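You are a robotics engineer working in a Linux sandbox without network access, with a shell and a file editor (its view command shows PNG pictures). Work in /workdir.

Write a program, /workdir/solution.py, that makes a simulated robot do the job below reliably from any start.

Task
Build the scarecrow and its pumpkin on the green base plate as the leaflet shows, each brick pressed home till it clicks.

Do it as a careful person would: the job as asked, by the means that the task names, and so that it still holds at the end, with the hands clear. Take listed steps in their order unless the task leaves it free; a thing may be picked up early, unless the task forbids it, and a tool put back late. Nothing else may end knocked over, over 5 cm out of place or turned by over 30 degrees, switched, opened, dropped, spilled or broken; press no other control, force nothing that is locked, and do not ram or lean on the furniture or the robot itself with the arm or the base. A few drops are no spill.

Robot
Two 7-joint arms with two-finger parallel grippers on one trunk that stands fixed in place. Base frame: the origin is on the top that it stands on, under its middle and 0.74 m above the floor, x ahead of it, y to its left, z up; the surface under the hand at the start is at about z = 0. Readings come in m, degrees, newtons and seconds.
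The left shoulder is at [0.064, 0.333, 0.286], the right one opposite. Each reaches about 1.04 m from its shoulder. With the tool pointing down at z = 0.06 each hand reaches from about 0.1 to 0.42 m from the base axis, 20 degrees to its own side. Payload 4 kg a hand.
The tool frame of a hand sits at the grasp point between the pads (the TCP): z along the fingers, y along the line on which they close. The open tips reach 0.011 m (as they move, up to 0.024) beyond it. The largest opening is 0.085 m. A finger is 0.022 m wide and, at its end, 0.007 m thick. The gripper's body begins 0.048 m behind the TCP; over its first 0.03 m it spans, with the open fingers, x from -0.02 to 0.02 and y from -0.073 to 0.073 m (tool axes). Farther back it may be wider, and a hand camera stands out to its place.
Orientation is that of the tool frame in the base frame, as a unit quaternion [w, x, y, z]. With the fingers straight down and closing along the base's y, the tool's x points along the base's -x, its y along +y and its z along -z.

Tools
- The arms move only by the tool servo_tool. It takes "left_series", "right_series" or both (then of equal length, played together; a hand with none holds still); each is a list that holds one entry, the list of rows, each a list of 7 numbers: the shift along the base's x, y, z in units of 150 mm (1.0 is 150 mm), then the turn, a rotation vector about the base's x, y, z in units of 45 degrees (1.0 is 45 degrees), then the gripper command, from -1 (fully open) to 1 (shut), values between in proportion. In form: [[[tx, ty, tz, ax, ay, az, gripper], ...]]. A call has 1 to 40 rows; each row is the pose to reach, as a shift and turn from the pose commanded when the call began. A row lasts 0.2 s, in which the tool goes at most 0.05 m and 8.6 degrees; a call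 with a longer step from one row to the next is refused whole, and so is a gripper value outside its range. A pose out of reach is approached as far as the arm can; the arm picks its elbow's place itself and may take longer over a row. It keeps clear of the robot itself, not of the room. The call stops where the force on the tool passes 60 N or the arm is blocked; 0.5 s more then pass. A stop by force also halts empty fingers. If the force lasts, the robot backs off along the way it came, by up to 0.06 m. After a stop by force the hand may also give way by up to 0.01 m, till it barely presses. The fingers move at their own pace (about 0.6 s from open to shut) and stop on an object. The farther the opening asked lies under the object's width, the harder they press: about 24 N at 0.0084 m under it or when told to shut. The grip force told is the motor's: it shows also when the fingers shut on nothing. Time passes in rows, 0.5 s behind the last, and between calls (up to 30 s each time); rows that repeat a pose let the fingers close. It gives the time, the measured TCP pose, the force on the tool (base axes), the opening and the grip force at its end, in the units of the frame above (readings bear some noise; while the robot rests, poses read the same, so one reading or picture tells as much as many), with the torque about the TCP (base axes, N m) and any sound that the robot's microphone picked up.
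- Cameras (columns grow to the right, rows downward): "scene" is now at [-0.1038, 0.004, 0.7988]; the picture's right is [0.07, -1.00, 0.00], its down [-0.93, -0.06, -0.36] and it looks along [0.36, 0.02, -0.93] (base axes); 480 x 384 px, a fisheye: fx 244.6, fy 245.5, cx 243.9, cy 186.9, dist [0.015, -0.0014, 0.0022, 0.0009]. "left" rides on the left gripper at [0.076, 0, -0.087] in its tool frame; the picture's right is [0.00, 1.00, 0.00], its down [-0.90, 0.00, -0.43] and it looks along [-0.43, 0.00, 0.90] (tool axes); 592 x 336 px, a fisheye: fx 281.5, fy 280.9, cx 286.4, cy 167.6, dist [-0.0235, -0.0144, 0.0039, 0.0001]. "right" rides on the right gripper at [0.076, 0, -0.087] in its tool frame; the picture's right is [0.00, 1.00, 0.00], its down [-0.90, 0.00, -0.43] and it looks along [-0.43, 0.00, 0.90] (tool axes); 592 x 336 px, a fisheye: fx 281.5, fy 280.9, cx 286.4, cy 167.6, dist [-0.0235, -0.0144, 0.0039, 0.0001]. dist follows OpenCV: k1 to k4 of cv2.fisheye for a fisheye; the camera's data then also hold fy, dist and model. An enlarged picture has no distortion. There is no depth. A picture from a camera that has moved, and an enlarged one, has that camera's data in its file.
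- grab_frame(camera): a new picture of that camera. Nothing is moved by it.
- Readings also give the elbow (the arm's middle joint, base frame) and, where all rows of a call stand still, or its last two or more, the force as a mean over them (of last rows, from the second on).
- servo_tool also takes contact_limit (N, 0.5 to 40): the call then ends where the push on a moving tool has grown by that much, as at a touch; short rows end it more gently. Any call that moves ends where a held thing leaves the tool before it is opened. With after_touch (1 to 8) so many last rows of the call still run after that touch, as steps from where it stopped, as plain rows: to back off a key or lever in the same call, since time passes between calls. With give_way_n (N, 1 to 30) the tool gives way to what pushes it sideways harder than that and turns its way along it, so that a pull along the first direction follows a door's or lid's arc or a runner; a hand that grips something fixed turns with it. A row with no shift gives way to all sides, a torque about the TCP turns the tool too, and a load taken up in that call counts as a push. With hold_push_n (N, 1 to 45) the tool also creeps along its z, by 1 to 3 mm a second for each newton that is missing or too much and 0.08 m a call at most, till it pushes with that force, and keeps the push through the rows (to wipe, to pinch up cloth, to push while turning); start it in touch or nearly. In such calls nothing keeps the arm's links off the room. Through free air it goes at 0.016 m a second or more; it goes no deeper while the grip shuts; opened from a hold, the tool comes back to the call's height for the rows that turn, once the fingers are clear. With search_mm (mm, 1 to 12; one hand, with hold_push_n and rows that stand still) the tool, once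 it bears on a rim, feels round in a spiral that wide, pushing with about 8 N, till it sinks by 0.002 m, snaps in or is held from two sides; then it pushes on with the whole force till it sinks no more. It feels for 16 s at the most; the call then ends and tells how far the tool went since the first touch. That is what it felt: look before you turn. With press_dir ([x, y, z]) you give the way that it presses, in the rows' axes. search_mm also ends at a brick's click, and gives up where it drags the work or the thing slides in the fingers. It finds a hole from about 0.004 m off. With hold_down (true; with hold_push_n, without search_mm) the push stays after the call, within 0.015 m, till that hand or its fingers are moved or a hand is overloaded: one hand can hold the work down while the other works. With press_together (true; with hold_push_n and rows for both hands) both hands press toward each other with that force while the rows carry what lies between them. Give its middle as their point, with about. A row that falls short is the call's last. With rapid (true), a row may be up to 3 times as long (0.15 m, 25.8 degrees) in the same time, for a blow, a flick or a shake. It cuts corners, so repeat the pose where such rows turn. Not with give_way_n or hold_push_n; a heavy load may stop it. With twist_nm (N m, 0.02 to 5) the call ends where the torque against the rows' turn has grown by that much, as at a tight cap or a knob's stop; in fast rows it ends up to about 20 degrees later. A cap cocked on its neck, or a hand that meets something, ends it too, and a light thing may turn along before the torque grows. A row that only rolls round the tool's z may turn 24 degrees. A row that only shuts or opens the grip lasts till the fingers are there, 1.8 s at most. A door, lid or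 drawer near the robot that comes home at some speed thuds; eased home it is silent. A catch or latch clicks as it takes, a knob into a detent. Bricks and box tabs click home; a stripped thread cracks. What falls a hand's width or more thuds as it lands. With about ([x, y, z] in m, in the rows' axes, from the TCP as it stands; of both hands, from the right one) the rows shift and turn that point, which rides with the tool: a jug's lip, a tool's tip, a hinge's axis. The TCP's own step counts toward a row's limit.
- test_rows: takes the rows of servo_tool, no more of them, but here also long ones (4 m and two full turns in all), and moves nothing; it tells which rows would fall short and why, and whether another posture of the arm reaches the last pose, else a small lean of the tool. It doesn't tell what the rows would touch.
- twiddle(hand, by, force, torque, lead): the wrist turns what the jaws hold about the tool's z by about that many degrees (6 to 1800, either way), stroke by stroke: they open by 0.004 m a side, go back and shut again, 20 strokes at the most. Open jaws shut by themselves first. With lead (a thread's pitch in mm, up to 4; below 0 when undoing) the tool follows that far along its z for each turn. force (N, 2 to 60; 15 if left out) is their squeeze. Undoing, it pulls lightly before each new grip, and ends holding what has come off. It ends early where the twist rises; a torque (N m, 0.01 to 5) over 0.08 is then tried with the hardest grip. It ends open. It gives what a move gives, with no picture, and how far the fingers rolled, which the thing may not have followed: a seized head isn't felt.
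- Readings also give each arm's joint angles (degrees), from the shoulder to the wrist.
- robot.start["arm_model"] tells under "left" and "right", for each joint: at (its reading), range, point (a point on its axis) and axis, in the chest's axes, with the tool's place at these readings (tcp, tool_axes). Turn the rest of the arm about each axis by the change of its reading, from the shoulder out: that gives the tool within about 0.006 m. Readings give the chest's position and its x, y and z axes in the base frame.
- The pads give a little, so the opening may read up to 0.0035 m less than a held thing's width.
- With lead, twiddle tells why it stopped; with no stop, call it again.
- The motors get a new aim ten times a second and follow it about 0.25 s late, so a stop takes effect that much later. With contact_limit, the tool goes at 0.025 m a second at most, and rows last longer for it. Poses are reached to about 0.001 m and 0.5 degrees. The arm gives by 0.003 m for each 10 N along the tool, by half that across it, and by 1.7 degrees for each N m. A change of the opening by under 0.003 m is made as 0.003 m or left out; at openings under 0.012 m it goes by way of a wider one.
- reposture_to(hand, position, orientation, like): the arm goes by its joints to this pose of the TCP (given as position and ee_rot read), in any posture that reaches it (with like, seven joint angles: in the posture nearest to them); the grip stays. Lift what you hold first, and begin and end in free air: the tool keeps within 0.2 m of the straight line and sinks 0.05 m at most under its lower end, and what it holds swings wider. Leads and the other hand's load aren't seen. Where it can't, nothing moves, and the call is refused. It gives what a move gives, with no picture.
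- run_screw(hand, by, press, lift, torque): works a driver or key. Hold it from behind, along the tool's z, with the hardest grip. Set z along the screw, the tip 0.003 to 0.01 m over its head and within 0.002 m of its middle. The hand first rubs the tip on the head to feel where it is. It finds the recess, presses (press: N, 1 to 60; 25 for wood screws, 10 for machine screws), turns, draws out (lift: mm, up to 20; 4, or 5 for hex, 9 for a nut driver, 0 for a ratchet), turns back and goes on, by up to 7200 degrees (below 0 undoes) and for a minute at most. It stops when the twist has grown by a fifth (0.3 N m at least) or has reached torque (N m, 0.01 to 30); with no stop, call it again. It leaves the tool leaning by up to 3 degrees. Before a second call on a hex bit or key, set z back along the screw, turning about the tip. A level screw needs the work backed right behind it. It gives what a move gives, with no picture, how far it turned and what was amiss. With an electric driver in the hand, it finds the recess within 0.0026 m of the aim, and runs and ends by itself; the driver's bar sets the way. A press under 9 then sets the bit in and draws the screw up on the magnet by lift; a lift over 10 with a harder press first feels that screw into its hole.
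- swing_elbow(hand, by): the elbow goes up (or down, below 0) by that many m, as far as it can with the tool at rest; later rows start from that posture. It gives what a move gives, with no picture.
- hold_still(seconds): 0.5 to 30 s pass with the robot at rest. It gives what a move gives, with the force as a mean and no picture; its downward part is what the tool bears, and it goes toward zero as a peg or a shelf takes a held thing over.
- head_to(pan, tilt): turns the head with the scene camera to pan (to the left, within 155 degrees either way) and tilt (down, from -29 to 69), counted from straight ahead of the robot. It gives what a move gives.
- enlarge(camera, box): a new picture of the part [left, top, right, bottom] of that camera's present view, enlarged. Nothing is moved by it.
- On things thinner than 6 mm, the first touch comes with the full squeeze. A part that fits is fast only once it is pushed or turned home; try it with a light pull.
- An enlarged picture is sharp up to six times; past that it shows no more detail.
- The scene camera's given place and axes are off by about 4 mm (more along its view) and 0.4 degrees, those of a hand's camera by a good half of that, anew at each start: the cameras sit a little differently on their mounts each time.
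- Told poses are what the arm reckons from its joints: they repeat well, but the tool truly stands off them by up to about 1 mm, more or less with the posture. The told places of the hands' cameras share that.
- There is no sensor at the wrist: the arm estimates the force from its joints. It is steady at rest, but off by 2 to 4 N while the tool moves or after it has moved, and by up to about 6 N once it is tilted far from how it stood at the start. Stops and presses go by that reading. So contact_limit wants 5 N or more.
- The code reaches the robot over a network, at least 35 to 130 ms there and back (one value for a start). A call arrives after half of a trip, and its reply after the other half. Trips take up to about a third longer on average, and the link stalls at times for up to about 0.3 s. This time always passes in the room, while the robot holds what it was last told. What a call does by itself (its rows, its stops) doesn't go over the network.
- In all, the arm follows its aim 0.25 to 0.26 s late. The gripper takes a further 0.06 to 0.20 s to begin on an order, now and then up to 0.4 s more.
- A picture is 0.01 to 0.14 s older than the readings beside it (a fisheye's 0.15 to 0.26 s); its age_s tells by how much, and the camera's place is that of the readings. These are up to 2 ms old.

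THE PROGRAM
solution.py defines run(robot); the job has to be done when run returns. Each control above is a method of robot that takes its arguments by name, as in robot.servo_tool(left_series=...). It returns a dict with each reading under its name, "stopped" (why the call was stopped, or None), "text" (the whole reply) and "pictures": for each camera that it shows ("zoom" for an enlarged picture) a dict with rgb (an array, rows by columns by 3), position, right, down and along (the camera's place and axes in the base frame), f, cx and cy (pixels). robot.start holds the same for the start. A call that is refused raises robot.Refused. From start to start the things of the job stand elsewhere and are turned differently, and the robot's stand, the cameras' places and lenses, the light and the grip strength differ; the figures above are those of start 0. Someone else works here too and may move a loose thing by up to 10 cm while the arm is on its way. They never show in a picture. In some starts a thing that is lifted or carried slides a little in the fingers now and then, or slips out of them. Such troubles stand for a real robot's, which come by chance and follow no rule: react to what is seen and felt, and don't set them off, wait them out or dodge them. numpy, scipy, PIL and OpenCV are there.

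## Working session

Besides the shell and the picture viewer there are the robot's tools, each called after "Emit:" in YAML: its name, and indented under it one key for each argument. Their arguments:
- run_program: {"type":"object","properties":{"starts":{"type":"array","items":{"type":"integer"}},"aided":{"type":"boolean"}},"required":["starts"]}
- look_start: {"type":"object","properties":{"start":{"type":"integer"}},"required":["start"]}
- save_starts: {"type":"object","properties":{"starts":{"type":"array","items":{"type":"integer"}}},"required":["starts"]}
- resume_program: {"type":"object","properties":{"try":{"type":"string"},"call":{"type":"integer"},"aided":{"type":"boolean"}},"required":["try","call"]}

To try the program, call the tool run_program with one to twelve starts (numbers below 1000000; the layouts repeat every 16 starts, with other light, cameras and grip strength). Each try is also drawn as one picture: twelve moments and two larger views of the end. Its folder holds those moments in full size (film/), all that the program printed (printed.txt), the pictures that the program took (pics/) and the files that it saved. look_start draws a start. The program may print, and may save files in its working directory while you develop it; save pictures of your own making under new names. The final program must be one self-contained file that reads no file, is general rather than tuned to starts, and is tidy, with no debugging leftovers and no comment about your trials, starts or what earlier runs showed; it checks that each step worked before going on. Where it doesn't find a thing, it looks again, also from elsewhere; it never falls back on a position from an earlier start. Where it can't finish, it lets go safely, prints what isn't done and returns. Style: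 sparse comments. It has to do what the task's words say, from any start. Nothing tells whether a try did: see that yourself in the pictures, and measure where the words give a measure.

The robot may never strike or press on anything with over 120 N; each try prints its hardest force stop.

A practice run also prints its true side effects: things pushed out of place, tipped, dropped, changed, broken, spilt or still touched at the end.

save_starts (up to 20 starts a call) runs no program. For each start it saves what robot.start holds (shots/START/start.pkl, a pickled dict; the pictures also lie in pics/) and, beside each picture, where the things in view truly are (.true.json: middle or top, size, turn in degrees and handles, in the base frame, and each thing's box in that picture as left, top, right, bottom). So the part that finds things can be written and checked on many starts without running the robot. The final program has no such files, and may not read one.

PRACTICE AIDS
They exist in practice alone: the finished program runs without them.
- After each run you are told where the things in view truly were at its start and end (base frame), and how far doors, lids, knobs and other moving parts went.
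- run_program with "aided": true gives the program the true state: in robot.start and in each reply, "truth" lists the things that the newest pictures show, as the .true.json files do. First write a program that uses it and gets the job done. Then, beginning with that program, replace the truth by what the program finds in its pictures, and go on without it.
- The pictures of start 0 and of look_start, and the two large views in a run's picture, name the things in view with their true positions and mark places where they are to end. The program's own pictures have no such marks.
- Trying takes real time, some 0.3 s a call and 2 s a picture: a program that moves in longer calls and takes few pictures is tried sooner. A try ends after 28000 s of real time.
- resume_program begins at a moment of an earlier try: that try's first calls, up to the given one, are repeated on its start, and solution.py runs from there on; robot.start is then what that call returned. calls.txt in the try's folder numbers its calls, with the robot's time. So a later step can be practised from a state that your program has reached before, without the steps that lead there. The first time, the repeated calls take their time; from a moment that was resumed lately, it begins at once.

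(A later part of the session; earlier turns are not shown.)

```bash
cd /workdir && cat src/60_crew.py
```

```text
# ---------------------------------------------------------------- getting about and looking round

PARKING_AZIMUTH = 135
FREE = (0.006, 0.006, 0.006, 5, 5, 5)
LEVEL = (0.006, 0.006, 0.0005, 0.05, 0.05, 5)


def fit_twice(view, shape, guess, reach=0.003, slack=FREE):
    return Fit(view, shape, Fit(view, shape, guess, slack, reach).frame, slack, 0.0008)


class Crew:
    """The two arms and the three cameras, and what they know of the table."""

    def __init__(self, robot):
        self.robot = robot
        self.ear = Ear()
        self.arms = [Arm(robot, name, self.ear) for name in ("left", "right")]
        self.head, self.head_frame = Lens(robot, "scene"), None
        self.world = World([arm.chain.shoulder for arm in self.arms])
        self.planner = Planner(self.world, self.arms)
        self.stale = self.head_is_lost = True
        self.pans = itertools.cycle((0, 25, -25))

    def move(self, arm, target, skin=None):
        skin = hand_skin(arm.opening) if skin is None else skin
        routes = arm.chain.routes(arm.joints, arm.aim, target, skin, self.world.solids())
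        for path, _ in itertools.islice(routes, 5):
            if arm.can_follow(path):
                return arm.go(path + path[-1:])
        raise NoWay(f"no way for the {arm.name} arm")

    def rise(self, arm):
        if arm.aim[2, 3] < SAFE_HEIGHT - 0.005:
            target = arm.chain.raised(arm.aim, SAFE_HEIGHT, straighten=True)
            try:
                self.move(arm, target)
            except NoWay:
                back = arm.aim @ shift(z=-0.05)
                arm.follow(straight(arm.aim, back) + straight(back, target))

    def swing(self, arm, tool, splits=2):
        """Takes a raised arm by its joints to the perch over a tool pose, if need be in parts."""
        target, joints = arm.chain.perch(tool)
        try:
            arm.reposture(target, joints)
        except self.robot.Refused:
            if not splits:
                raise NoWay(f"the {arm.name} arm cannot swing round") from None
            halfway = np.mean([arm.chain.polar(frame[:3, 3])[1] for frame in (arm.aim, target)])
            self.swing(arm, arm.chain.toward(halfway), splits - 1)
            self.swing(arm, tool, splits - 1)

    def park(self, arm):
        if not arm.parked:
            self.rise(arm)
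            self.swing(arm, arm.chain.toward(PARKING_AZIMUTH * np.sign(arm.chain.shoulder[1])))
            arm.parked = True

    def bring(self, arm, target, directly=False):
        """Takes an empty hand to a pose, with the other arm out of the way."""
        for other in self.arms:
            if other is not arm:
                self.park(other)
        if directly or gap(arm.aim, target)[0] < 0.05 and gap(arm.aim, target)[1] < 20:
            with contextlib.suppress(NoWay):
                return self.move(arm, target)
        self.rise(arm)
        self.swing(arm, target)
        self.move(arm, target)

    def bring_to_view(self, arm, point, distance, lowest=0.08, unlike=None):
        arm.opening = FULL_OPENING
        for tool in itertools.islice(self.planner.viewpoints(arm, point, distance, lowest, unlike), 4):
            with contextlib.suppress(NoWay), self.planner.trial(arm, tool):
                return self.bring(arm, tool)
        raise NoWay(f"the {arm.name} hand finds no place to look from")

    def learn_white(self, lens, view):
        world = self.world
        points = apply(world.board, np.mgrid[-0.31:0.31:0.01, -0.09:0.09:0.01, BOARD_SIZE[2]:1].reshape(3, -1).T)
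        points = points[view.shows(points) & ~hidden(points, view.eye, [s.grown(0.008) for s in world.things()])]
        if len(points) > 20:
            colours = view.colours(points)
            lens.white = view.white = np.median(colours[colours.sum(1) >= np.percentile(colours.sum(1), 40)], 0)

    def look(self, arm, points):
        view = arm.look(points)
        if arm.lens.white is None:
            view.white = self.head.white
            self.learn_white(arm.lens, view)
        return view

    def fit_structure(self, arm, view, radius):
        """The plate with what is built on it, where it was or else within a radius; None if it is not seen."""
        world = self.world
        shape, guess = world.structure(), world.plate

        def fitted(frame):
            if arm.calibrated and world.plate_is_level() and world.off_board(frame[:3, 3]) < -0.05:
                first = Fit(view, shape, level(frame, PLATE_TOP), LEVEL, 0.003)
                return Fit(view, shape, level(first.frame, PLATE_TOP), LEVEL, 0.0012)
            return fit_twice(view, shape, frame)

        fits = [fitted(guess)]
        for height in (0, -0.006, 0.006):
            if any(fit.agreement > 0.55 for fit in fits):
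                break
            plate = locate(view, BASE, guess[:3, 3], radius, lambda point: BOARD_SIZE[2] + height)
            if plate:
                frame = BASE.nearest_twin(plate.frame, guess)
                fits += [fitted(frame @ turn(Z, t)) for t in ((0, 180) if world.built else (0,))]
        best = max(fits, key=lambda fit: fit.agreement)
        for _ in range(4):
            # The studs repeat, so a fit can be one stud off.
            other = max((fitted(best.frame @ pose(PITCH * way)) for way in (X, -X, Y, -Y)), key=lambda fit: fit.agreement)
            if other.agreement < best.agreement + 0.08:
                break
            note("one stud off", best.agreement, other.agreement)  #D
            best = other
        if len(fits) > 1 or best.agreement < .5: note("structure", len(fits), best.outline, best.detail, best.shown)  #D
        return best if best.agreement > 0.42 else None

    def look_at_structure(self, arm, unlike=None):
        """Looks at the plate from above with an empty hand."""
        world = self.world
        height = world.top() - world.plate[2, 3]
        self.bring_to_view(arm, world.plate[:3, 3] + 0.6 * height * Z, 0.2 + 0.45 * height, world.top() + 0.045, unlike)
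        corners = [solid.grown(0.012).corners() for solid in [BASE.hull.placed(world.plate)] + world.tower()]
        fit = self.fit_structure(arm, self.look(arm, np.vstack(corners)), 0.04)
        if fit is None:
            raise Missing("the plate is not where it was")
        return fit

    def calibrate(self, arm):
        """Finds how a hand's camera sits on its mount, from two looks at the plate."""
        world = self.world
        first = self.look_at_structure(arm)
        second = self.look_at_structure(arm, unlike=arm.aim)
        seen = [(fit.view.frame, inverse(fit.view.frame) @ fit.frame) for fit in (first, second)]
        flat = world.plate_is_level()

        def plate_at(x):
            return shift(*x[6:8], PLATE_TOP + x[8]) @ turn(Z, x[9])

        def errors(x):
            weights = np.array([4e-4, 4e-4, 4e-4, 0.004, 0.004, 0.003]) * (1 if flat else [1, 1, 1, 20, 20, 1])
            misses = [difference(camera @ moved(np.eye(4), x[:6]) @ plate, plate_at(x)) / weights for camera, plate in seen]
            return np.r_[np.ravel(misses), x[:3] / [0.003, 0.003, 0.005], x[3:6] / 0.005, x[8] / (1e-4 if flat else 0.003)]

        start = np.r_[np.zeros(6), first.frame[:2, 3], 0, heading(first.frame)]
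        result = least_squares(errors, start, x_scale=[1e-3] * 9 + [0.1])
        note("calibration", arm.name, result.x[:3] * 1e3, np.degrees(result.x[3:6]), "worst", np.abs(result.fun).max(), first.agreement, second.agreement, arm.lens.white)  #D
        if np.abs(result.fun).max() > 6:
            world.plate = level(second.frame, world.plate[2, 3])
            raise Trouble("the two looks at the plate disagree")
        arm.lens.correction = moved(np.eye(4), result.x[:6])
        offset = (plate_at(result.x) - world.plate)[:3, 3] * [1, 1, 0]
        if not any(other.calibrated for other in self.arms) and np.linalg.norm(offset) < 0.02:
            world.nudge(offset)
            self.head.correction = inverse(self.head_frame) @ pose(offset) @ self.head_frame
        world.plate, arm.calibrated = plate_at(result.x), True

    def head_view(self, points):
        view = self.head.picture(self.head_frame, points)[0]
        arms = self.world.trunk[len(MAST):] + [solid for arm in self.arms for solid in arm.body()]
        view.screens = [solid.grown(0.009) for solid in MAST] + [solid.grown(-0.25 * solid.half.min()) for solid in arms]
        return view

    def survey(self):
        """Parks the arms and goes over the whole table with the head camera."""
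        world = self.world
        for arm in self.arms:
            self.park(arm)
        if self.head_is_lost:
            self.robot.head_to(pan=next(self.pans), tilt=68.5)
            self.head_frame = camera_frame(self.robot.grab_frame(camera="scene")["pictures"]["scene"])
        self.head_is_lost = True
        self.find_furniture()
        centres = np.array([(x, y, 0.0) for x in (0.2, 0.62) for y in (-0.57, -0.19, 0.19, 0.57)])
        tiles = [self.head_view(disc(centre, 0.27)) for centre in centres]
        if not (self.find_plate(tiles) or self.find_plate(self.views_from_hands())):
            raise Missing("the plate is not in sight")
        self.head_is_lost, found = False, []
        for centre, tile in zip(centres, tiles):
            tile.screens += [s.grown(0.004) for s in world.tower()]
            found += bricks_in(tile, world.floor,
                               lambda p: apart(centre, p) < apart(centres, p).min() + 0.02 and self.in_reach(p), 0.6)
        out_of_sight = [b for b in world.loose if hidden(b.solid.corners(), tiles[0].eye, tiles[0].screens).mean() > 0.3]
        world.loose = []
        self.merge([self.levelled(brick) for brick in found] + out_of_sight)
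        self.stale = False
        note_stock(world)  #D

    def in_reach(self, point):
        return point[0] > -0.055 and self.world.off_board(point) < 0.27

    def find_furniture(self):
        """Finds the board, the leaflet and the bin, each first in a wide view and then in a close one."""
        world = self.world
        wide = self.head_view(disc((0.3, 0, 0), 1.0))
        links = np.vstack([np.linspace(*arm.chain.forward(arm.joints)[1][[1, 3]], 30) for arm in self.arms])
        grey = np.median(wide.colours(links[wide.contains(wide.project(links))]), 0)

        def find(probes, period, allowed):
            rough = find_pale(wide, paleness(wide, grey), probes, period, allowed)[0]
            view = self.head_view(apply(rough, probes(0.07).reshape(-1, 3)))
            view.screens = wide.screens
            frame, score = find_pale(view, paleness(view, grey), probes, period, lambda p: apart(p, rough[:3, 3]) < 0.07)
            note(probes.__name__[:-7], rough[:2, 3] * 1e3, frame[:2, 3] * 1e3, heading(frame), score, view.f)  #D
            return frame if score > 0.25 else None, view

        board, view = find(board_probes, 180, lambda places: np.abs(places[:, 1]) < 0.6)
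        if board is not None:
            world.board = board
        if world.board is None:
            raise Missing("the board is not in sight")
        self.learn_white(self.head, view)
        for name, probes, period, solids in (("leaflet", leaflet_probes, 360, LEAFLET), ("bin", bin_probes, 90, BIN)):
            frame = find(probes, period, lambda places: np.abs(world.off_board(places) - 0.22) < 0.15)[0]
            if frame is not None:
                setattr(world, name, frame)
                wide.screens = wide.screens + [solid.placed(frame) for solid in solids]

    def views_from_hands(self):
        """Wide views of the board's two halves, each from the nearer hand."""
        views = []
        for point in apply(self.world.board, [-0.16 * X, 0.16 * X]):
            arm = self.arms_for(point)[0]
            with contextlib.suppress(NoWay):
                self.bring_to_view(arm, point, 0.4, lowest=0.22)
                views.append(self.look(arm, disc(point, 0.28)))
        return views

    def find_plate(self, tiles):
        """Takes the plate's pose from the best of some wide views. Returns whether it shows in any."""
        world, seen = self.world, []
        for tile in tiles:
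            tile.screens += [s.grown(0.003) for s in world.furniture()]
            for point in coloured_spots(tile, "green")[:1]:
                if self.in_reach(point) and tile.contains(tile.project(disc(point, 0.04))).all():
                    plate = locate(tile, BASE, point, BASE.radius, lambda p: BOARD_SIZE[2])
                    if plate:
                        note("green", plate.middle * 1e3, plate.merit)  #D
                        seen.append((plate.merit, plate.frame, tile))
        if not seen:
            return False
        _, frame, tile = max(seen, key=lambda entry: entry[0])
        frame = level(frame, PLATE_TOP)
        if world.plate is not None:
            frame = BASE.nearest_twin(frame, world.plate)
            if world.built and gap(frame, world.plate)[1] > 10:
                frame = max(frame, frame @ turn(Z, 180), key=lambda f: Fit(tile, world.structure(), f, [0.003] * 3 + [2] * 3).outline)
        if world.plate is None or gap(frame, world.plate)[0] > 0.008 or gap(frame, world.plate)[1] > 3:
            world.plate = frame
        return True

    def levelled(self, brick):
        """From afar, tilts are trusted only at the board's edge."""
        edge = self.world.off_board(brick.solid.corners())
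        if lean(brick.frame) < 25 and (edge.min() > 0.003 or edge.max() < 0):
            attitude = turn(Z, heading(brick.frame))
            brick.frame = resting(brick.kind, attitude, brick.middle, self.world.floor(brick.middle))
        return brick

    def merge(self, bricks):
        """Adds bricks to those known; of two in one place the one that was seen better stays."""
        kept = []
        for brick in sorted(bricks + self.world.loose, key=lambda b: -b.merit):
            if all(min(brick.solid.distance(b.middle), b.solid.distance(brick.middle)) > 0.004 for b in kept):
                kept.append(brick)
        self.world.loose = kept

    def take_stock(self, arm, point, radius):
        """Takes a picture with a hand's camera and brings the bricks within a radius of a point up to date."""
        world = self.world
        view = self.look(arm, np.vstack([disc(point + z * Z, radius) for z in (-0.01, 0.02)]))
        view.screens += world.trunk + [s.grown(0.002) for s in world.tower() + world.furniture()]
        found = bricks_in(view, world.floor, lambda p: apart(p, point) < radius and p[0] > -0.055, 0.8)
        followed = [refine(view, b.kind, b.frame, 0.004) for b in world.loose if apart(b.middle, point) < radius]
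        found = [b for b in found if b.merit > 0.45]
        found += [Brick(b.kind, b.frame, b.merit + 0.08) for b in followed if b.merit > 0.62]
        for brick in found:
            if view.shows(brick.solid.corners()).mean() > 0.7 or apart(brick.middle, point) < 0.02 and brick.merit > 0.6:
                brick.merit += 1
        world.loose = [b for b in world.loose if not view.shows(b.solid.grown(0.005).corners()).all()
                       or apart(b.middle, point) > radius - 0.015]
        for brick in world.loose:
            brick.merit = min(brick.merit, 0.99)
        self.merge(found)
        return [brick for brick in found if brick in world.loose]

    def look_on_structure(self, arm, kind):
        """Looks for a brick that has come to lie on what is built."""
        world = self.world
        fit = self.look_at_structure(arm)
        world.plate, view, tower = fit.frame, fit.view, world.tower()
        view.screens += [solid for step, solid in zip(world.built, tower) if step.kind is kind]
        seen = []
        for support, frame in [(BASE, world.plate)] + [(step.kind, world.plate @ step.seat) for step in world.built]:
            floor = frame[2, 3] + STUD_HEIGHT
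            brick = locate(view, kind, apply(frame, 0.012 * Z), support.radius, lambda point: floor)
            if brick and brick.merit > 0.55 and all(solid.distance(brick.middle) > 0.001 for solid in tower):
                seen.append(brick)
        note("on structure", [(b.middle.round(3), round(b.merit, 2)) for b in seen])  #D
        self.merge(sorted(seen, key=lambda brick: brick.merit)[-1:])

    def blind_spots(self):
        """Points on the table that the head camera cannot see, nearest to the board first."""
        world = self.world
        grid = np.mgrid[0.02:0.95:0.02, -0.8:0.8:0.02, 0.012:1].reshape(3, -1).T
        solids = world.trunk + world.furniture() + world.tower()
        screens = solids + [s for arm in self.arms if arm.parked for s in arm.body()]
        free = np.min([s.distance(grid) for s in solids], 0) > 0.015
        points = grid[free & hidden(grid, self.head_frame[:3, 3], screens) & (world.off_board(grid) < 0.2)]
        return points[np.argsort(world.off_board(points))]

    def arms_for(self, point):
        return sorted(self.arms, key=lambda a: abs(a.chain.polar(point)[0] - 0.4) - 0.1 * a.calibrated + 0.1 * a.parked)

    def arm_at(self, point):
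        """The arm that is at work, or else the one that is best placed for a point."""
        arm = min(self.arms_for(point), key=lambda a: a.parked)
        self.ready(arm)
        return arm

    def look_round(self, point, again=False):
        for arm in self.arms_for(point):
            with contextlib.suppress(NoWay):
                self.ready(arm)
                self.bring_to_view(arm, point, 0.3, unlike=arm.aim if again else None)
                found = self.take_stock(arm, point, 0.15)
                note("search", point * 1e3, [b.kind.name for b in found])  #D
                return

    def search(self, kind):
        """Looks with the hands' cameras, first where the head camera sees badly, until a brick of a kind shows."""
        world = self.world
        for arm in self.arms:
            self.park(arm)
        doubtful = [b.middle for b in world.loose if b.kind.colour == kind.colour and b.merit < 0.62]
        everywhere = np.mgrid[0.0:0.95:0.05, -0.8:0.8:0.05, 0.012:1].reshape(3, -1).T
        everywhere = everywhere[np.argsort(world.off_board(everywhere))]
        points = np.vstack(doubtful + [self.blind_spots(), everywhere[world.off_board(everywhere) < 0.27]])
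        while not world.of_kind(kind):
            if not len(points):
                raise Stuck(f"no {kind.name} is to be found")
            point = points[apart(points, points[0]) < 0.12][:60].mean(0)
            points = points[1:][apart(points[1:], point) > 0.1]
            self.look_round(point)

    def ready(self, arm):
        """Calibrates a hand's camera, unless that is done or it cannot look at the plate. Returns whether it did."""
        if arm.calibrated:
            return False
        with contextlib.suppress(NoWay):
            self.calibrate(arm)
        return arm.calibrated
```

```bash
cd /workdir && cat src/10_base.py src/15_hand.py src/20_vision.py
```

```text
"""Builds the brick scarecrow and its pumpkin on the green base plate."""
import contextlib
import functools
import itertools

import cv2
import numpy as np
from numpy.lib.stride_tricks import sliding_window_view
from scipy.optimize import least_squares
from scipy.spatial.transform import Rotation

PITCH = 0.016
BRICK_HEIGHT = 0.0192
PLATE_HEIGHT = 0.0064
STUD_HEIGHT = 0.0042
STUD_RADIUS = 0.0047
HOLE_RADIUS = 0.00285
PLAY = 0.00028
WALL = 0.0029
TUBE_RADII = (0.0047, 0.0065)
BOARD_SIZE = (0.66, 0.21, 0.009)
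PLATE_TOP = BOARD_SIZE[2] + PLATE_HEIGHT
BIN_SIZE = (0.22, 0.22, 0.075)
LEAFLET_WIDTH, LEAFLET_HEIGHT, LEAFLET_RUN = 0.42, 0.265, 0.153
X, Y, Z = np.eye(3)


class Trouble(Exception):
    """A step did not work; the caller may try another way."""


class NoWay(Trouble):
    """An arm cannot get somewhere; nothing has moved."""


class Missing(Trouble):
    """A thing is not where it was taken to be."""


class Stuck(Exception):
    """The job cannot be finished."""


# ---------------------------------------------------------------- poses

def unit(v):
    return v / np.maximum(np.linalg.norm(v, axis=-1, keepdims=True), 1e-12)


def rotation(vector):
    return cv2.Rodrigues(np.asarray(vector, float))[0]


def rotation_vector(matrix):
    return Rotation.from_matrix(matrix[:3, :3]).as_rotvec()


def pose(position=(0, 0, 0), matrix=None):
    result = np.eye(4)
    result[:3, 3] = position
    if matrix is not None:
        result[:3, :3] = matrix
    return result


def shift(x=0.0, y=0.0, z=0.0):
    return pose((x, y, z))


def turn(axis, degrees):
    return pose(matrix=rotation(axis * np.radians(degrees)))


def inverse(frame):
    return pose(-frame[:3, :3].T @ frame[:3, 3], frame[:3, :3].T)


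def apply(frame, points):
    return np.asarray(points) @ frame[:3, :3].T + frame[:3, 3]


def difference(a, b):
    """Shift and rotation vector that lead from pose b to pose a."""
    return np.r_[a[:3, 3] - b[:3, 3], rotation_vector(a[:3, :3] @ b[:3, :3].T)]


def moved(frame, step):
    return pose(frame[:3, 3] + step[:3], rotation(step[3:]) @ frame[:3, :3])


def gap(a, b):
    """Distance in m and angle in degrees between two poses."""
    step = difference(a, b)
    return np.linalg.norm(step[:3]), np.degrees(np.linalg.norm(step[3:]))


def apart(a, b):
    """The level distance between two points."""
    return np.linalg.norm((a - b)[..., :2], axis=-1)


def heading(frame):
    return np.degrees(np.arctan2(frame[1, 0], frame[0, 0]))


def lean(frame):
    return np.degrees(np.arccos(np.clip(frame[2, 2], -1, 1)))


def level(frame, z):
    return shift(frame[0, 3], frame[1, 3], z) @ turn(Z, heading(frame))


def wrap(degrees):
    return (degrees + 180) % 360 - 180


# ---------------------------------------------------------------- shapes

class Solid:
    """A box, or a cylinder along its z, about the origin of a frame."""

    def __init__(self, frame, half, cylinder=False):
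        self.frame, self.half, self.cylinder = frame, np.asarray(half, float), cylinder

    def placed(self, frame):
        return Solid(frame @ self.frame, self.half, self.cylinder)

    def grown(self, by):
        return Solid(self.frame, self.half + by, self.cylinder)

    def local(self, points):
        return (points - self.frame[:3, 3]) @ self.frame[:3, :3]

    def distance(self, points):
        p = np.abs(self.local(points))
        if self.cylinder:
            d = np.stack([np.hypot(p[..., 0], p[..., 1]) - self.half[0], p[..., 2] - self.half[2]], -1)
        else:
            d = p - self.half
        return np.linalg.norm(np.maximum(d, 0), axis=-1) + np.minimum(d.max(-1), 0)

    def hides(self, points, eye):
        p = self.local(points)
        ray = self.local(eye) - p
        ray[np.abs(ray) < 1e-9] = 1e-9
        a, b = (-self.half - p) / ray, (self.half - p) / ray
        enter, leave = np.minimum(a, b).max(1), np.maximum(a, b).min(1)
        if self.cylinder:
            square = (ray[:, :2] ** 2).sum(1)
            nearest = -(p[:, :2] * ray[:, :2]).sum(1) / square
            spread = nearest ** 2 - ((p[:, :2] ** 2).sum(1) - self.half[0] ** 2) / square
            spread = np.sqrt(np.maximum(spread, 0))
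            enter, leave = np.maximum(enter, nearest - spread), np.minimum(leave, nearest + spread)
        return (enter < leave) & (leave > 0) & (enter < 1)

    def corners(self):
        if self.cylinder:
            angles = np.radians(np.arange(0, 360, 30))
            signs = [(np.cos(a), np.sin(a), z) for a in angles for z in (-1, 1)]
        else:
            signs = list(itertools.product((-1, 1), repeat=3))
        return apply(self.frame, np.array(signs) * self.half)

    def surface(self, step):
        grids = [np.linspace(-1, 1, int(np.ceil(2 * h / step)) + 1) for h in self.half]
        p = np.stack(np.meshgrid(*grids), -1).reshape(-1, 3)
        p = p[np.abs(p).max(1) > 0.999]
        if self.cylinder:
            p[:, :2] = unit(p[:, :2]) * np.abs(p[:, :2]).max(1, keepdims=True)
        return apply(self.frame, p * self.half)


def block(xs, ys, zs, cylinder=False):
    spans = np.array([xs, ys, zs], float)
    return Solid(pose(spans.mean(1)), np.abs(spans[:, 1] - spans[:, 0]) / 2, cylinder)


def rod(a, b, radius):
    a, b = np.array(a, float), np.array(b, float)
    along = unit(b - a)
    side = unit(np.cross(along, np.eye(3)[np.abs(along).argmin()]))
    frame = pose((a + b) / 2, np.c_[side, np.cross(along, side), along])
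    return Solid(frame, (radius, radius, np.linalg.norm(b - a) / 2), cylinder=True)


def disc(point, radius):
    """Points round a point on the table."""
    return circle(np.array(point, float), radius, 12, EDGE)[:, :3]


def hidden(points, eye, solids):
    result = np.zeros(len(points), bool)
    for solid in solids:
        result |= solid.hides(points, eye)
    return result


EDGE, HOLE, STUD, FLANK, INSIDE = range(5)


def line(a, b, step, sort=EDGE):
    """Samples of an edge: rows of point, direction and sort."""
    a, b = np.array(a, float), np.array(b, float)
    count = max(2, int(round(np.linalg.norm(b - a) / step)))
    points = a + (b - a) * ((np.arange(count) + 0.5) / count)[:, None]
    return np.c_[points, np.tile(unit(b - a), (count, 1)), np.full(count, sort)]


def polygon(corners, step, sort=EDGE):
    return np.vstack([line(a, b, step, sort) for a, b in zip(corners, np.roll(corners, -1, 0))])


def circle(centre, radius, count, sort):
    angles = (np.arange(count) + 0.5) * 2 * np.pi / count
    c, s, zero = np.cos(angles), np.sin(angles), np.zeros(count)
    return np.c_[centre + radius * np.c_[c, s, zero], -s, c, zero, np.full(count, sort)]


def rectangle(a, b, z):
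    return np.array([(a, b, z), (-a, b, z), (-a, -b, z), (a, -b, z)])


class Shape:
    """Edges that show in pictures, and the solids that can hide them."""

    def __init__(self, edges, solids):
        self.edges, self.solids = edges, solids

    def seen_from(self, eye):
        edges = self.edges
        keep = ~hidden(edges[:, :3], eye, [s.grown(-0.00015) for s in self.solids])
        flank = edges[:, 6] == FLANK
        if flank.any():
            points = edges[flank, :3]
            keep[flank] = np.abs((unit(points * [1, 1, 0]) * unit((eye - points) * [1, 1, 0])).sum(1)) < 0.09
        return edges[keep]

    def placed(self, frame):
        edges = self.edges[~np.isin(self.edges[:, 6], (FLANK, INSIDE))]
        edges = np.c_[apply(frame, edges[:, :3]), edges[:, 3:6] @ frame[:3, :3].T, edges[:, 6]]
        return Shape(edges, [s.placed(frame) for s in self.solids])


class Kind:
    """A sort of brick. Its frame lies in the middle of its top face, x along its length."""

    def __init__(self, name, colour, length, width=2, height=BRICK_HEIGHT, cylinder=False):
        self.name, self.colour, self.height, self.cylinder = name, colour, height, cylinder
        self.a, self.b = length * PITCH / 2 - PLAY, width * PITCH / 2 - PLAY
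        self.turns = (0, 90, 180, 270) if length == width else (0, 180)
        self.body = block((-self.a, self.a), (-self.b, self.b), (-height, 0), cylinder)
        self.hull = block((-self.a, self.a), (-self.b, self.b), (-height, STUD_HEIGHT), cylinder)
        self.studs = np.array([((i - (length - 1) / 2) * PITCH, (j - (width - 1) / 2) * PITCH, STUD_HEIGHT)
                               for i in range(length) for j in range(width)])
        self.radius = np.hypot(self.a, self.b)
        self.skin = self.hull.surface(0.008)
        rims = [circle(s, HOLE_RADIUS, 14, HOLE) for s in self.studs]
        rims += [circle(s, STUD_RADIUS, 14, STUD) for s in self.studs]
        self.shape = Shape(np.vstack([self.outline(0.0015)] + rims + self.underside()), [self.body])
        rolls = range(0, self.turns[1], 18 if cylinder else 90)
        self.fallen = [(turn(X, 180), self.turns[1])] + [(turn(X, 90) @ turn(Z, roll), 360) for roll in rolls]
        self.sketch = Shape(self.outline(0.003 + self.a / 25), [self.body])

    def outline(self, step):
        a, b, h = self.a, self.b, self.height
        if self.cylinder:
            count = int(2 * np.pi * a / step)
            parts = [circle(Z * z, a, count, EDGE) for z in (0, -h)]
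            parts += [line(p, p - Z * h, step, FLANK) for p in circle(Z * 0, a, 36, EDGE)[:, :3]]
        else:
            parts = [polygon(rectangle(a, b, z), step) for z in (0, -h)]
            parts += [line(p, p - Z * h, step) for p in rectangle(a, b, 0)]
        return np.vstack(parts)

    def underside(self):
        if self.cylinder:
            return [circle(-self.height * Z, self.a - WALL, 48, INSIDE)]
        tubes = [s - [PITCH / 2, PITCH / 2, STUD_HEIGHT + self.height] for s in self.studs if (s > self.studs[0])[:2].all()]
        rim = polygon(rectangle(self.a - WALL, self.b - WALL, -self.height), 0.002, INSIDE)
        return [rim] + [circle(tube, radius, 14, INSIDE) for tube in tubes for radius in TUBE_RADII]

    def nearest_twin(self, frame, wanted):
        """The pose of the same brick, by its symmetry, that is closest to the wanted one."""
        return min((frame @ turn(Z, t) for t in self.turns), key=lambda f: gap(f, wanted)[1])


BASE = Kind("green base plate", "green", 8, 6, PLATE_HEIGHT)
FOOT = Kind("brown 2x3 brick", "brown", 3)
LEG = Kind("blue 2x2 brick", "blue", 2)
HIPS = Kind("blue 2x6 brick", "blue", 6)
CHEST = Kind("red 2x4 brick", "red", 4)
ARMS = Kind("red 2x8 brick", "red", 8)
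HAND = Kind("yellow 2x2 brick", "yellow", 2)
ROUND = Kind("orange round brick", "orange", 2, cylinder=True)
BRIM = Kind("black 2x4 plate", "black", 4, height=PLATE_HEIGHT)
HAT = Kind("black 2x2 brick", "black", 2)
KINDS = (BASE, FOOT, LEG, HIPS, CHEST, ARMS, HAND, ROUND, BRIM, HAT)


# ---------------------------------------------------------------- the hand

FULL_OPENING = 0.085
WRIST_DEPTH = 0.3095
DOWN = turn(Y, 180)
CAMERA_MOUNT = pose((0.0757, 0, -0.087), np.array([Y, (-0.9026, 0, -0.4305), (-0.4305, 0, 0.9026)]).T)
HAND_BODY = [block((-0.0375, 0.0375), (-0.0375, 0.0375), (-0.142, -0.07), cylinder=True),
             block((-0.047, 0.047), (-0.047, 0.047), (-0.35, -0.142), cylinder=True),
             block((-0.056, -0.03), (-0.019, 0.019), (-0.135, -0.073)),
             block((0.03, 0.097), (-0.03, 0.03), (-0.135, -0.075)),
             block((0.03, 0.085), (-0.05, 0.05), (-0.18, -0.115))]


def tip_reach(opening):
    """How far the finger tips stand beyond the TCP."""
    return np.sqrt(0.0575 ** 2 - (0.037 - (FULL_OPENING - opening) / 2) ** 2) - 0.033


def finger_solids(opening):
    y, tip = opening / 2, tip_reach(opening)
    solids = []
    for s in (-1, 1):
        solids += [block((-0.011, 0.011), (s * y, s * (y + 0.0075)), (tip - 0.038, tip)),
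                   block((-0.009, 0.009), (s * (y + 0.0075), s * (y + 0.0135)), (tip - 0.038, tip - 0.006)),
                   block((-0.014, 0.014), (s * y, s * (y + 0.025)), (tip - 0.046, tip - 0.034)),
                   block((-0.02, 0.02), (s * y, s * (y + 0.036)), (-0.048, tip - 0.044))]
    return solids + [block((-0.02, 0.02), (-0.073, 0.073), (-0.095, -0.048))]


@functools.lru_cache(maxsize=256)
def hand_skin(opening):
    """Points on the hand's surface, in the tool frame."""
    solids = finger_solids(opening) + HAND_BODY
    return np.vstack([s.surface(np.clip(0.5 * np.sort(s.half)[1], 0.005, 0.024)) for s in solids])


def clearance(points, solids, enough=0.03):
    """The least distance from the points to the solids, looked into only up to what is enough."""
    least = enough
    low, high = points.min(0), points.max(0)
    for solid in solids:
        middle, extent = solid.frame[:3, 3], np.abs(solid.frame[:3, :3]) @ solid.half + least
        if least > 0 and (low < middle + extent).all() and (high > middle - extent).all():
            near = points[(np.abs(points - middle) < extent).all(1)]
            if len(near):
                least = min(least, solid.distance(near).min())
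    return least


def swept(frames, points):
    return np.vstack([apply(frame, points) for frame in frames])


def hand_room(tool, opening, solids, margin=0.007):
    """The room round the finger tips; the rest of the hand counts as thicker by a margin."""
    skin = hand_skin(opening)
    tips = skin[:, 2] > tip_reach(opening) - 0.03
    return min(clearance(apply(tool, skin[tips]), solids), clearance(apply(tool, skin[~tips]), solids) - margin)


# ---------------------------------------------------------------- pictures

class View:
    """A distortion-free picture with the pose of its camera."""

    def __init__(self, rgb, frame, f, cx, cy):
        self.rgb, self.frame, self.f, self.centre = rgb, frame, f, np.array([cx, cy])
        self.eye = frame[:3, 3]
        self.smooth = cv2.GaussianBlur(rgb.astype(np.float32), (0, 0), 0.8)
        self.screens, self.white = [], None
        self.blank = np.zeros(rgb.shape[:2], bool)

    def project(self, points):
        p = (points - self.eye) @ self.frame[:3, :3]
        return self.f * p[..., :2] / np.maximum(p[..., 2:], 1e-3) + self.centre

    def rays(self, pixels):
        flat = (np.asarray(pixels, float) - self.centre) / self.f
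        return np.concatenate([flat, np.ones_like(flat[..., :1])], -1) @ self.frame[:3, :3].T

    def on_plane(self, pixels, z):
        rays = self.rays(pixels)
        return self.eye + rays * (z - self.eye[2]) / np.minimum(rays[..., 2:], -1e-3)

    def contains(self, pixels, margin=2):
        return ((pixels > margin) & (pixels < np.array(self.rgb.shape[1::-1]) - 1 - margin)).all(-1)

    def shows(self, points):
        return self.contains(self.project(points)) & ~hidden(points, self.eye, self.screens)

    def grain(self, point):
        """Metres per pixel at a point."""
        return (point - self.eye) @ self.frame[:3, 2] / self.f

    def sample(self, image, pixels):
        pixels = pixels.astype(np.float32)
        return cv2.remap(image, pixels[..., 0], pixels[..., 1], cv2.INTER_LINEAR, borderMode=cv2.BORDER_REPLICATE)

    def patch(self, point, grain, half):
        """The view turned toward a point and resampled to a given grain."""
        along = unit(point - self.eye)
        right = unit(np.cross(self.frame[:3, 1], along))
        frame = pose(self.eye, np.c_[right, np.cross(along, right), along])
        f = np.linalg.norm(point - self.eye) / grain
        grid = (np.mgrid[-half:half + 1, -half:half + 1][::-1].transpose(1, 2, 0)) / f
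        points = self.eye + np.dstack([grid, np.ones(grid.shape[:2])]) @ frame[:3, :3].T
        source = self.rgb.astype(np.float32)
        if grain > 1.3 * self.grain(point):
            source = cv2.GaussianBlur(source, (0, 0), 0.4 * grain / self.grain(point))
        pixels = self.project(points)
        result = View(self.sample(source, pixels), frame, f, half, half)
        result.blank = ~self.contains(pixels, 0)
        result.screens, result.white = self.screens, self.white
        return result

    def covered(self):
        """The pixels that show nothing, or only a screen."""
        mask = self.blank.astype(np.uint8)
        for solid in self.screens:
            corners = solid.corners()
            if ((corners - self.eye) @ self.frame[:3, 2]).min() > 0.01:
                cv2.fillConvexPoly(mask, cv2.convexHull(np.round(self.project(corners)).astype(np.int32)), 1)
        return mask > 0

    def colours(self, points):
        return self.sample(self.smooth, self.project(points)[None])[0]


def camera_frame(picture):
    u, _, vt = np.linalg.svd(np.array([picture["right"], picture["down"], picture["along"]]).T)
    return pose(picture["position"], u @ vt)


def edge_offsets(view, frame, edges, reach):
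    """For each edge sample: pixel, normal, offset to the best edge nearby, and that edge's clearness."""
    points = apply(frame, edges[:, :3])
    pixels = view.project(points)
    along = view.project(points + edges[:, 3:6] @ frame[:3, :3].T * 1e-4) - pixels
    along = unit(along)
    normal = np.c_[along[:, 1], -along[:, 0]]
    steps = np.arange(-int(reach) - 3, int(reach) + 4)
    grid = pixels[:, None] + steps[:, None] * normal[:, None]
    strips = [view.sample(view.smooth, grid + side * along[:, None]) for side in (-1.2, 0, 1.2)]
    profile = sum(strips) / 3
    slope = (profile[:, 2:] - profile[:, :-2]) / 2
    across = np.linalg.norm(slope, axis=2)
    lengthwise = np.linalg.norm(strips[2] - strips[0], axis=2)[:, 1:-1] / 2.4
    clear = np.maximum(across - 1.2 * lengthwise, 0) / (np.linalg.norm(profile[:, 1:-1], axis=2) + 25)
    clear = clear ** 2 / (clear ** 2 + 0.014 ** 2)
    holes = edges[:, 6] == HOLE
    clear[holes] *= slope[holes].sum(2) < 0
    peak = (across[:, 1:-1] >= across[:, :-2]) & (across[:, 1:-1] > across[:, 2:])
    merit = peak * clear[:, 1:-1] * np.exp(-0.5 * (steps[2:-2] / (0.7 * reach)) ** 2)
    rows, best = np.arange(len(edges)), merit.argmax(1) + 1
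    before, at, after = (across[rows, best + k] for k in (-1, 0, 1))
    offset = steps[1:-1][best] + 0.5 * (before - after) / np.minimum(before - 2 * at + after, -1e-6)
    return pixels, normal, offset, clear[rows, best] * peak[rows, best - 1]


class Fit:
    """A shape's pose, brought onto the edges of a picture; outline and detail tell how well, from 0 to 1."""

    def __init__(self, view, shape, guess, slack, reach=0.002):
        self.view, self.shape, self.frame = view, shape, guess
        self.outline = self.detail = self.shown = 0.0
        grain = view.grain(guess[:3, 3])
        self.tight = max(0.7, 0.00015 / grain)
        stiffness = np.diag(1 / np.r_[slack[:3], np.radians(slack[3:])] ** 2)
        reach = max(reach / grain, 2.5)
        for span in np.r_[np.geomspace(reach, 2.5 * self.tight, 5), 2.5 * self.tight]:
            edges = self.visible_edges()
            if len(edges) < 20:
                return
            pixels, normal, offset, clear = edge_offsets(view, self.frame, edges, span)
            targets = pixels + normal * offset[:, None]
            weight = clear * np.where(edges[:, 6] == STUD, 0.3, 1.0)
            for scale in (0.6 * span, 0.35 * span, 0.25 * span):
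                points = apply(self.frame, edges[:, :3])
                error = ((targets - view.project(points)) * normal).sum(1)
                depth = (points - view.eye) @ view.frame[:3, 2]
                slant = -((pixels - view.centre) * normal).sum(1)
                pull = np.c_[view.f * normal, slant] / depth[:, None] @ view.frame[:3, :3].T
                jacobian = np.c_[pull, np.cross(points - self.frame[:3, 3], pull)]
                w = weight / (1 + (error / scale) ** 2) ** 2 / (3 * scale) ** 2
                self.information = jacobian.T @ (jacobian * w[:, None])
                force = jacobian.T @ (w * error) + stiffness @ difference(guess, self.frame)
                self.frame = moved(self.frame, np.linalg.solve(self.information + stiffness, force))
        self.measure()

    def visible_edges(self):
        edges = self.shape.seen_from(apply(inverse(self.frame), self.view.eye))
        shown = self.view.shows(apply(self.frame, edges[:, :3]))
        self.shown = shown.mean()
        return edges[shown]

    def measure(self):
        edges = self.visible_edges()
        if len(edges) >= 20:
            _, _, offset, clear = edge_offsets(self.view, self.frame, edges, 2.5 * self.tight)
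            hit = clear * np.exp(-0.5 * (offset / (1.3 * self.tight)) ** 2)
            outer, inner = np.isin(edges[:, 6], (EDGE, FLANK)), np.isin(edges[:, 6], (HOLE, INSIDE))
            self.outline = hit[outer].sum() / max(outer.sum(), 8)
            self.detail = hit[inner].mean() if inner.sum() > 10 else 0.8 * self.outline

    @property
    def agreement(self):
        return (self.outline + self.detail + min(self.outline, self.detail)) / 3
```

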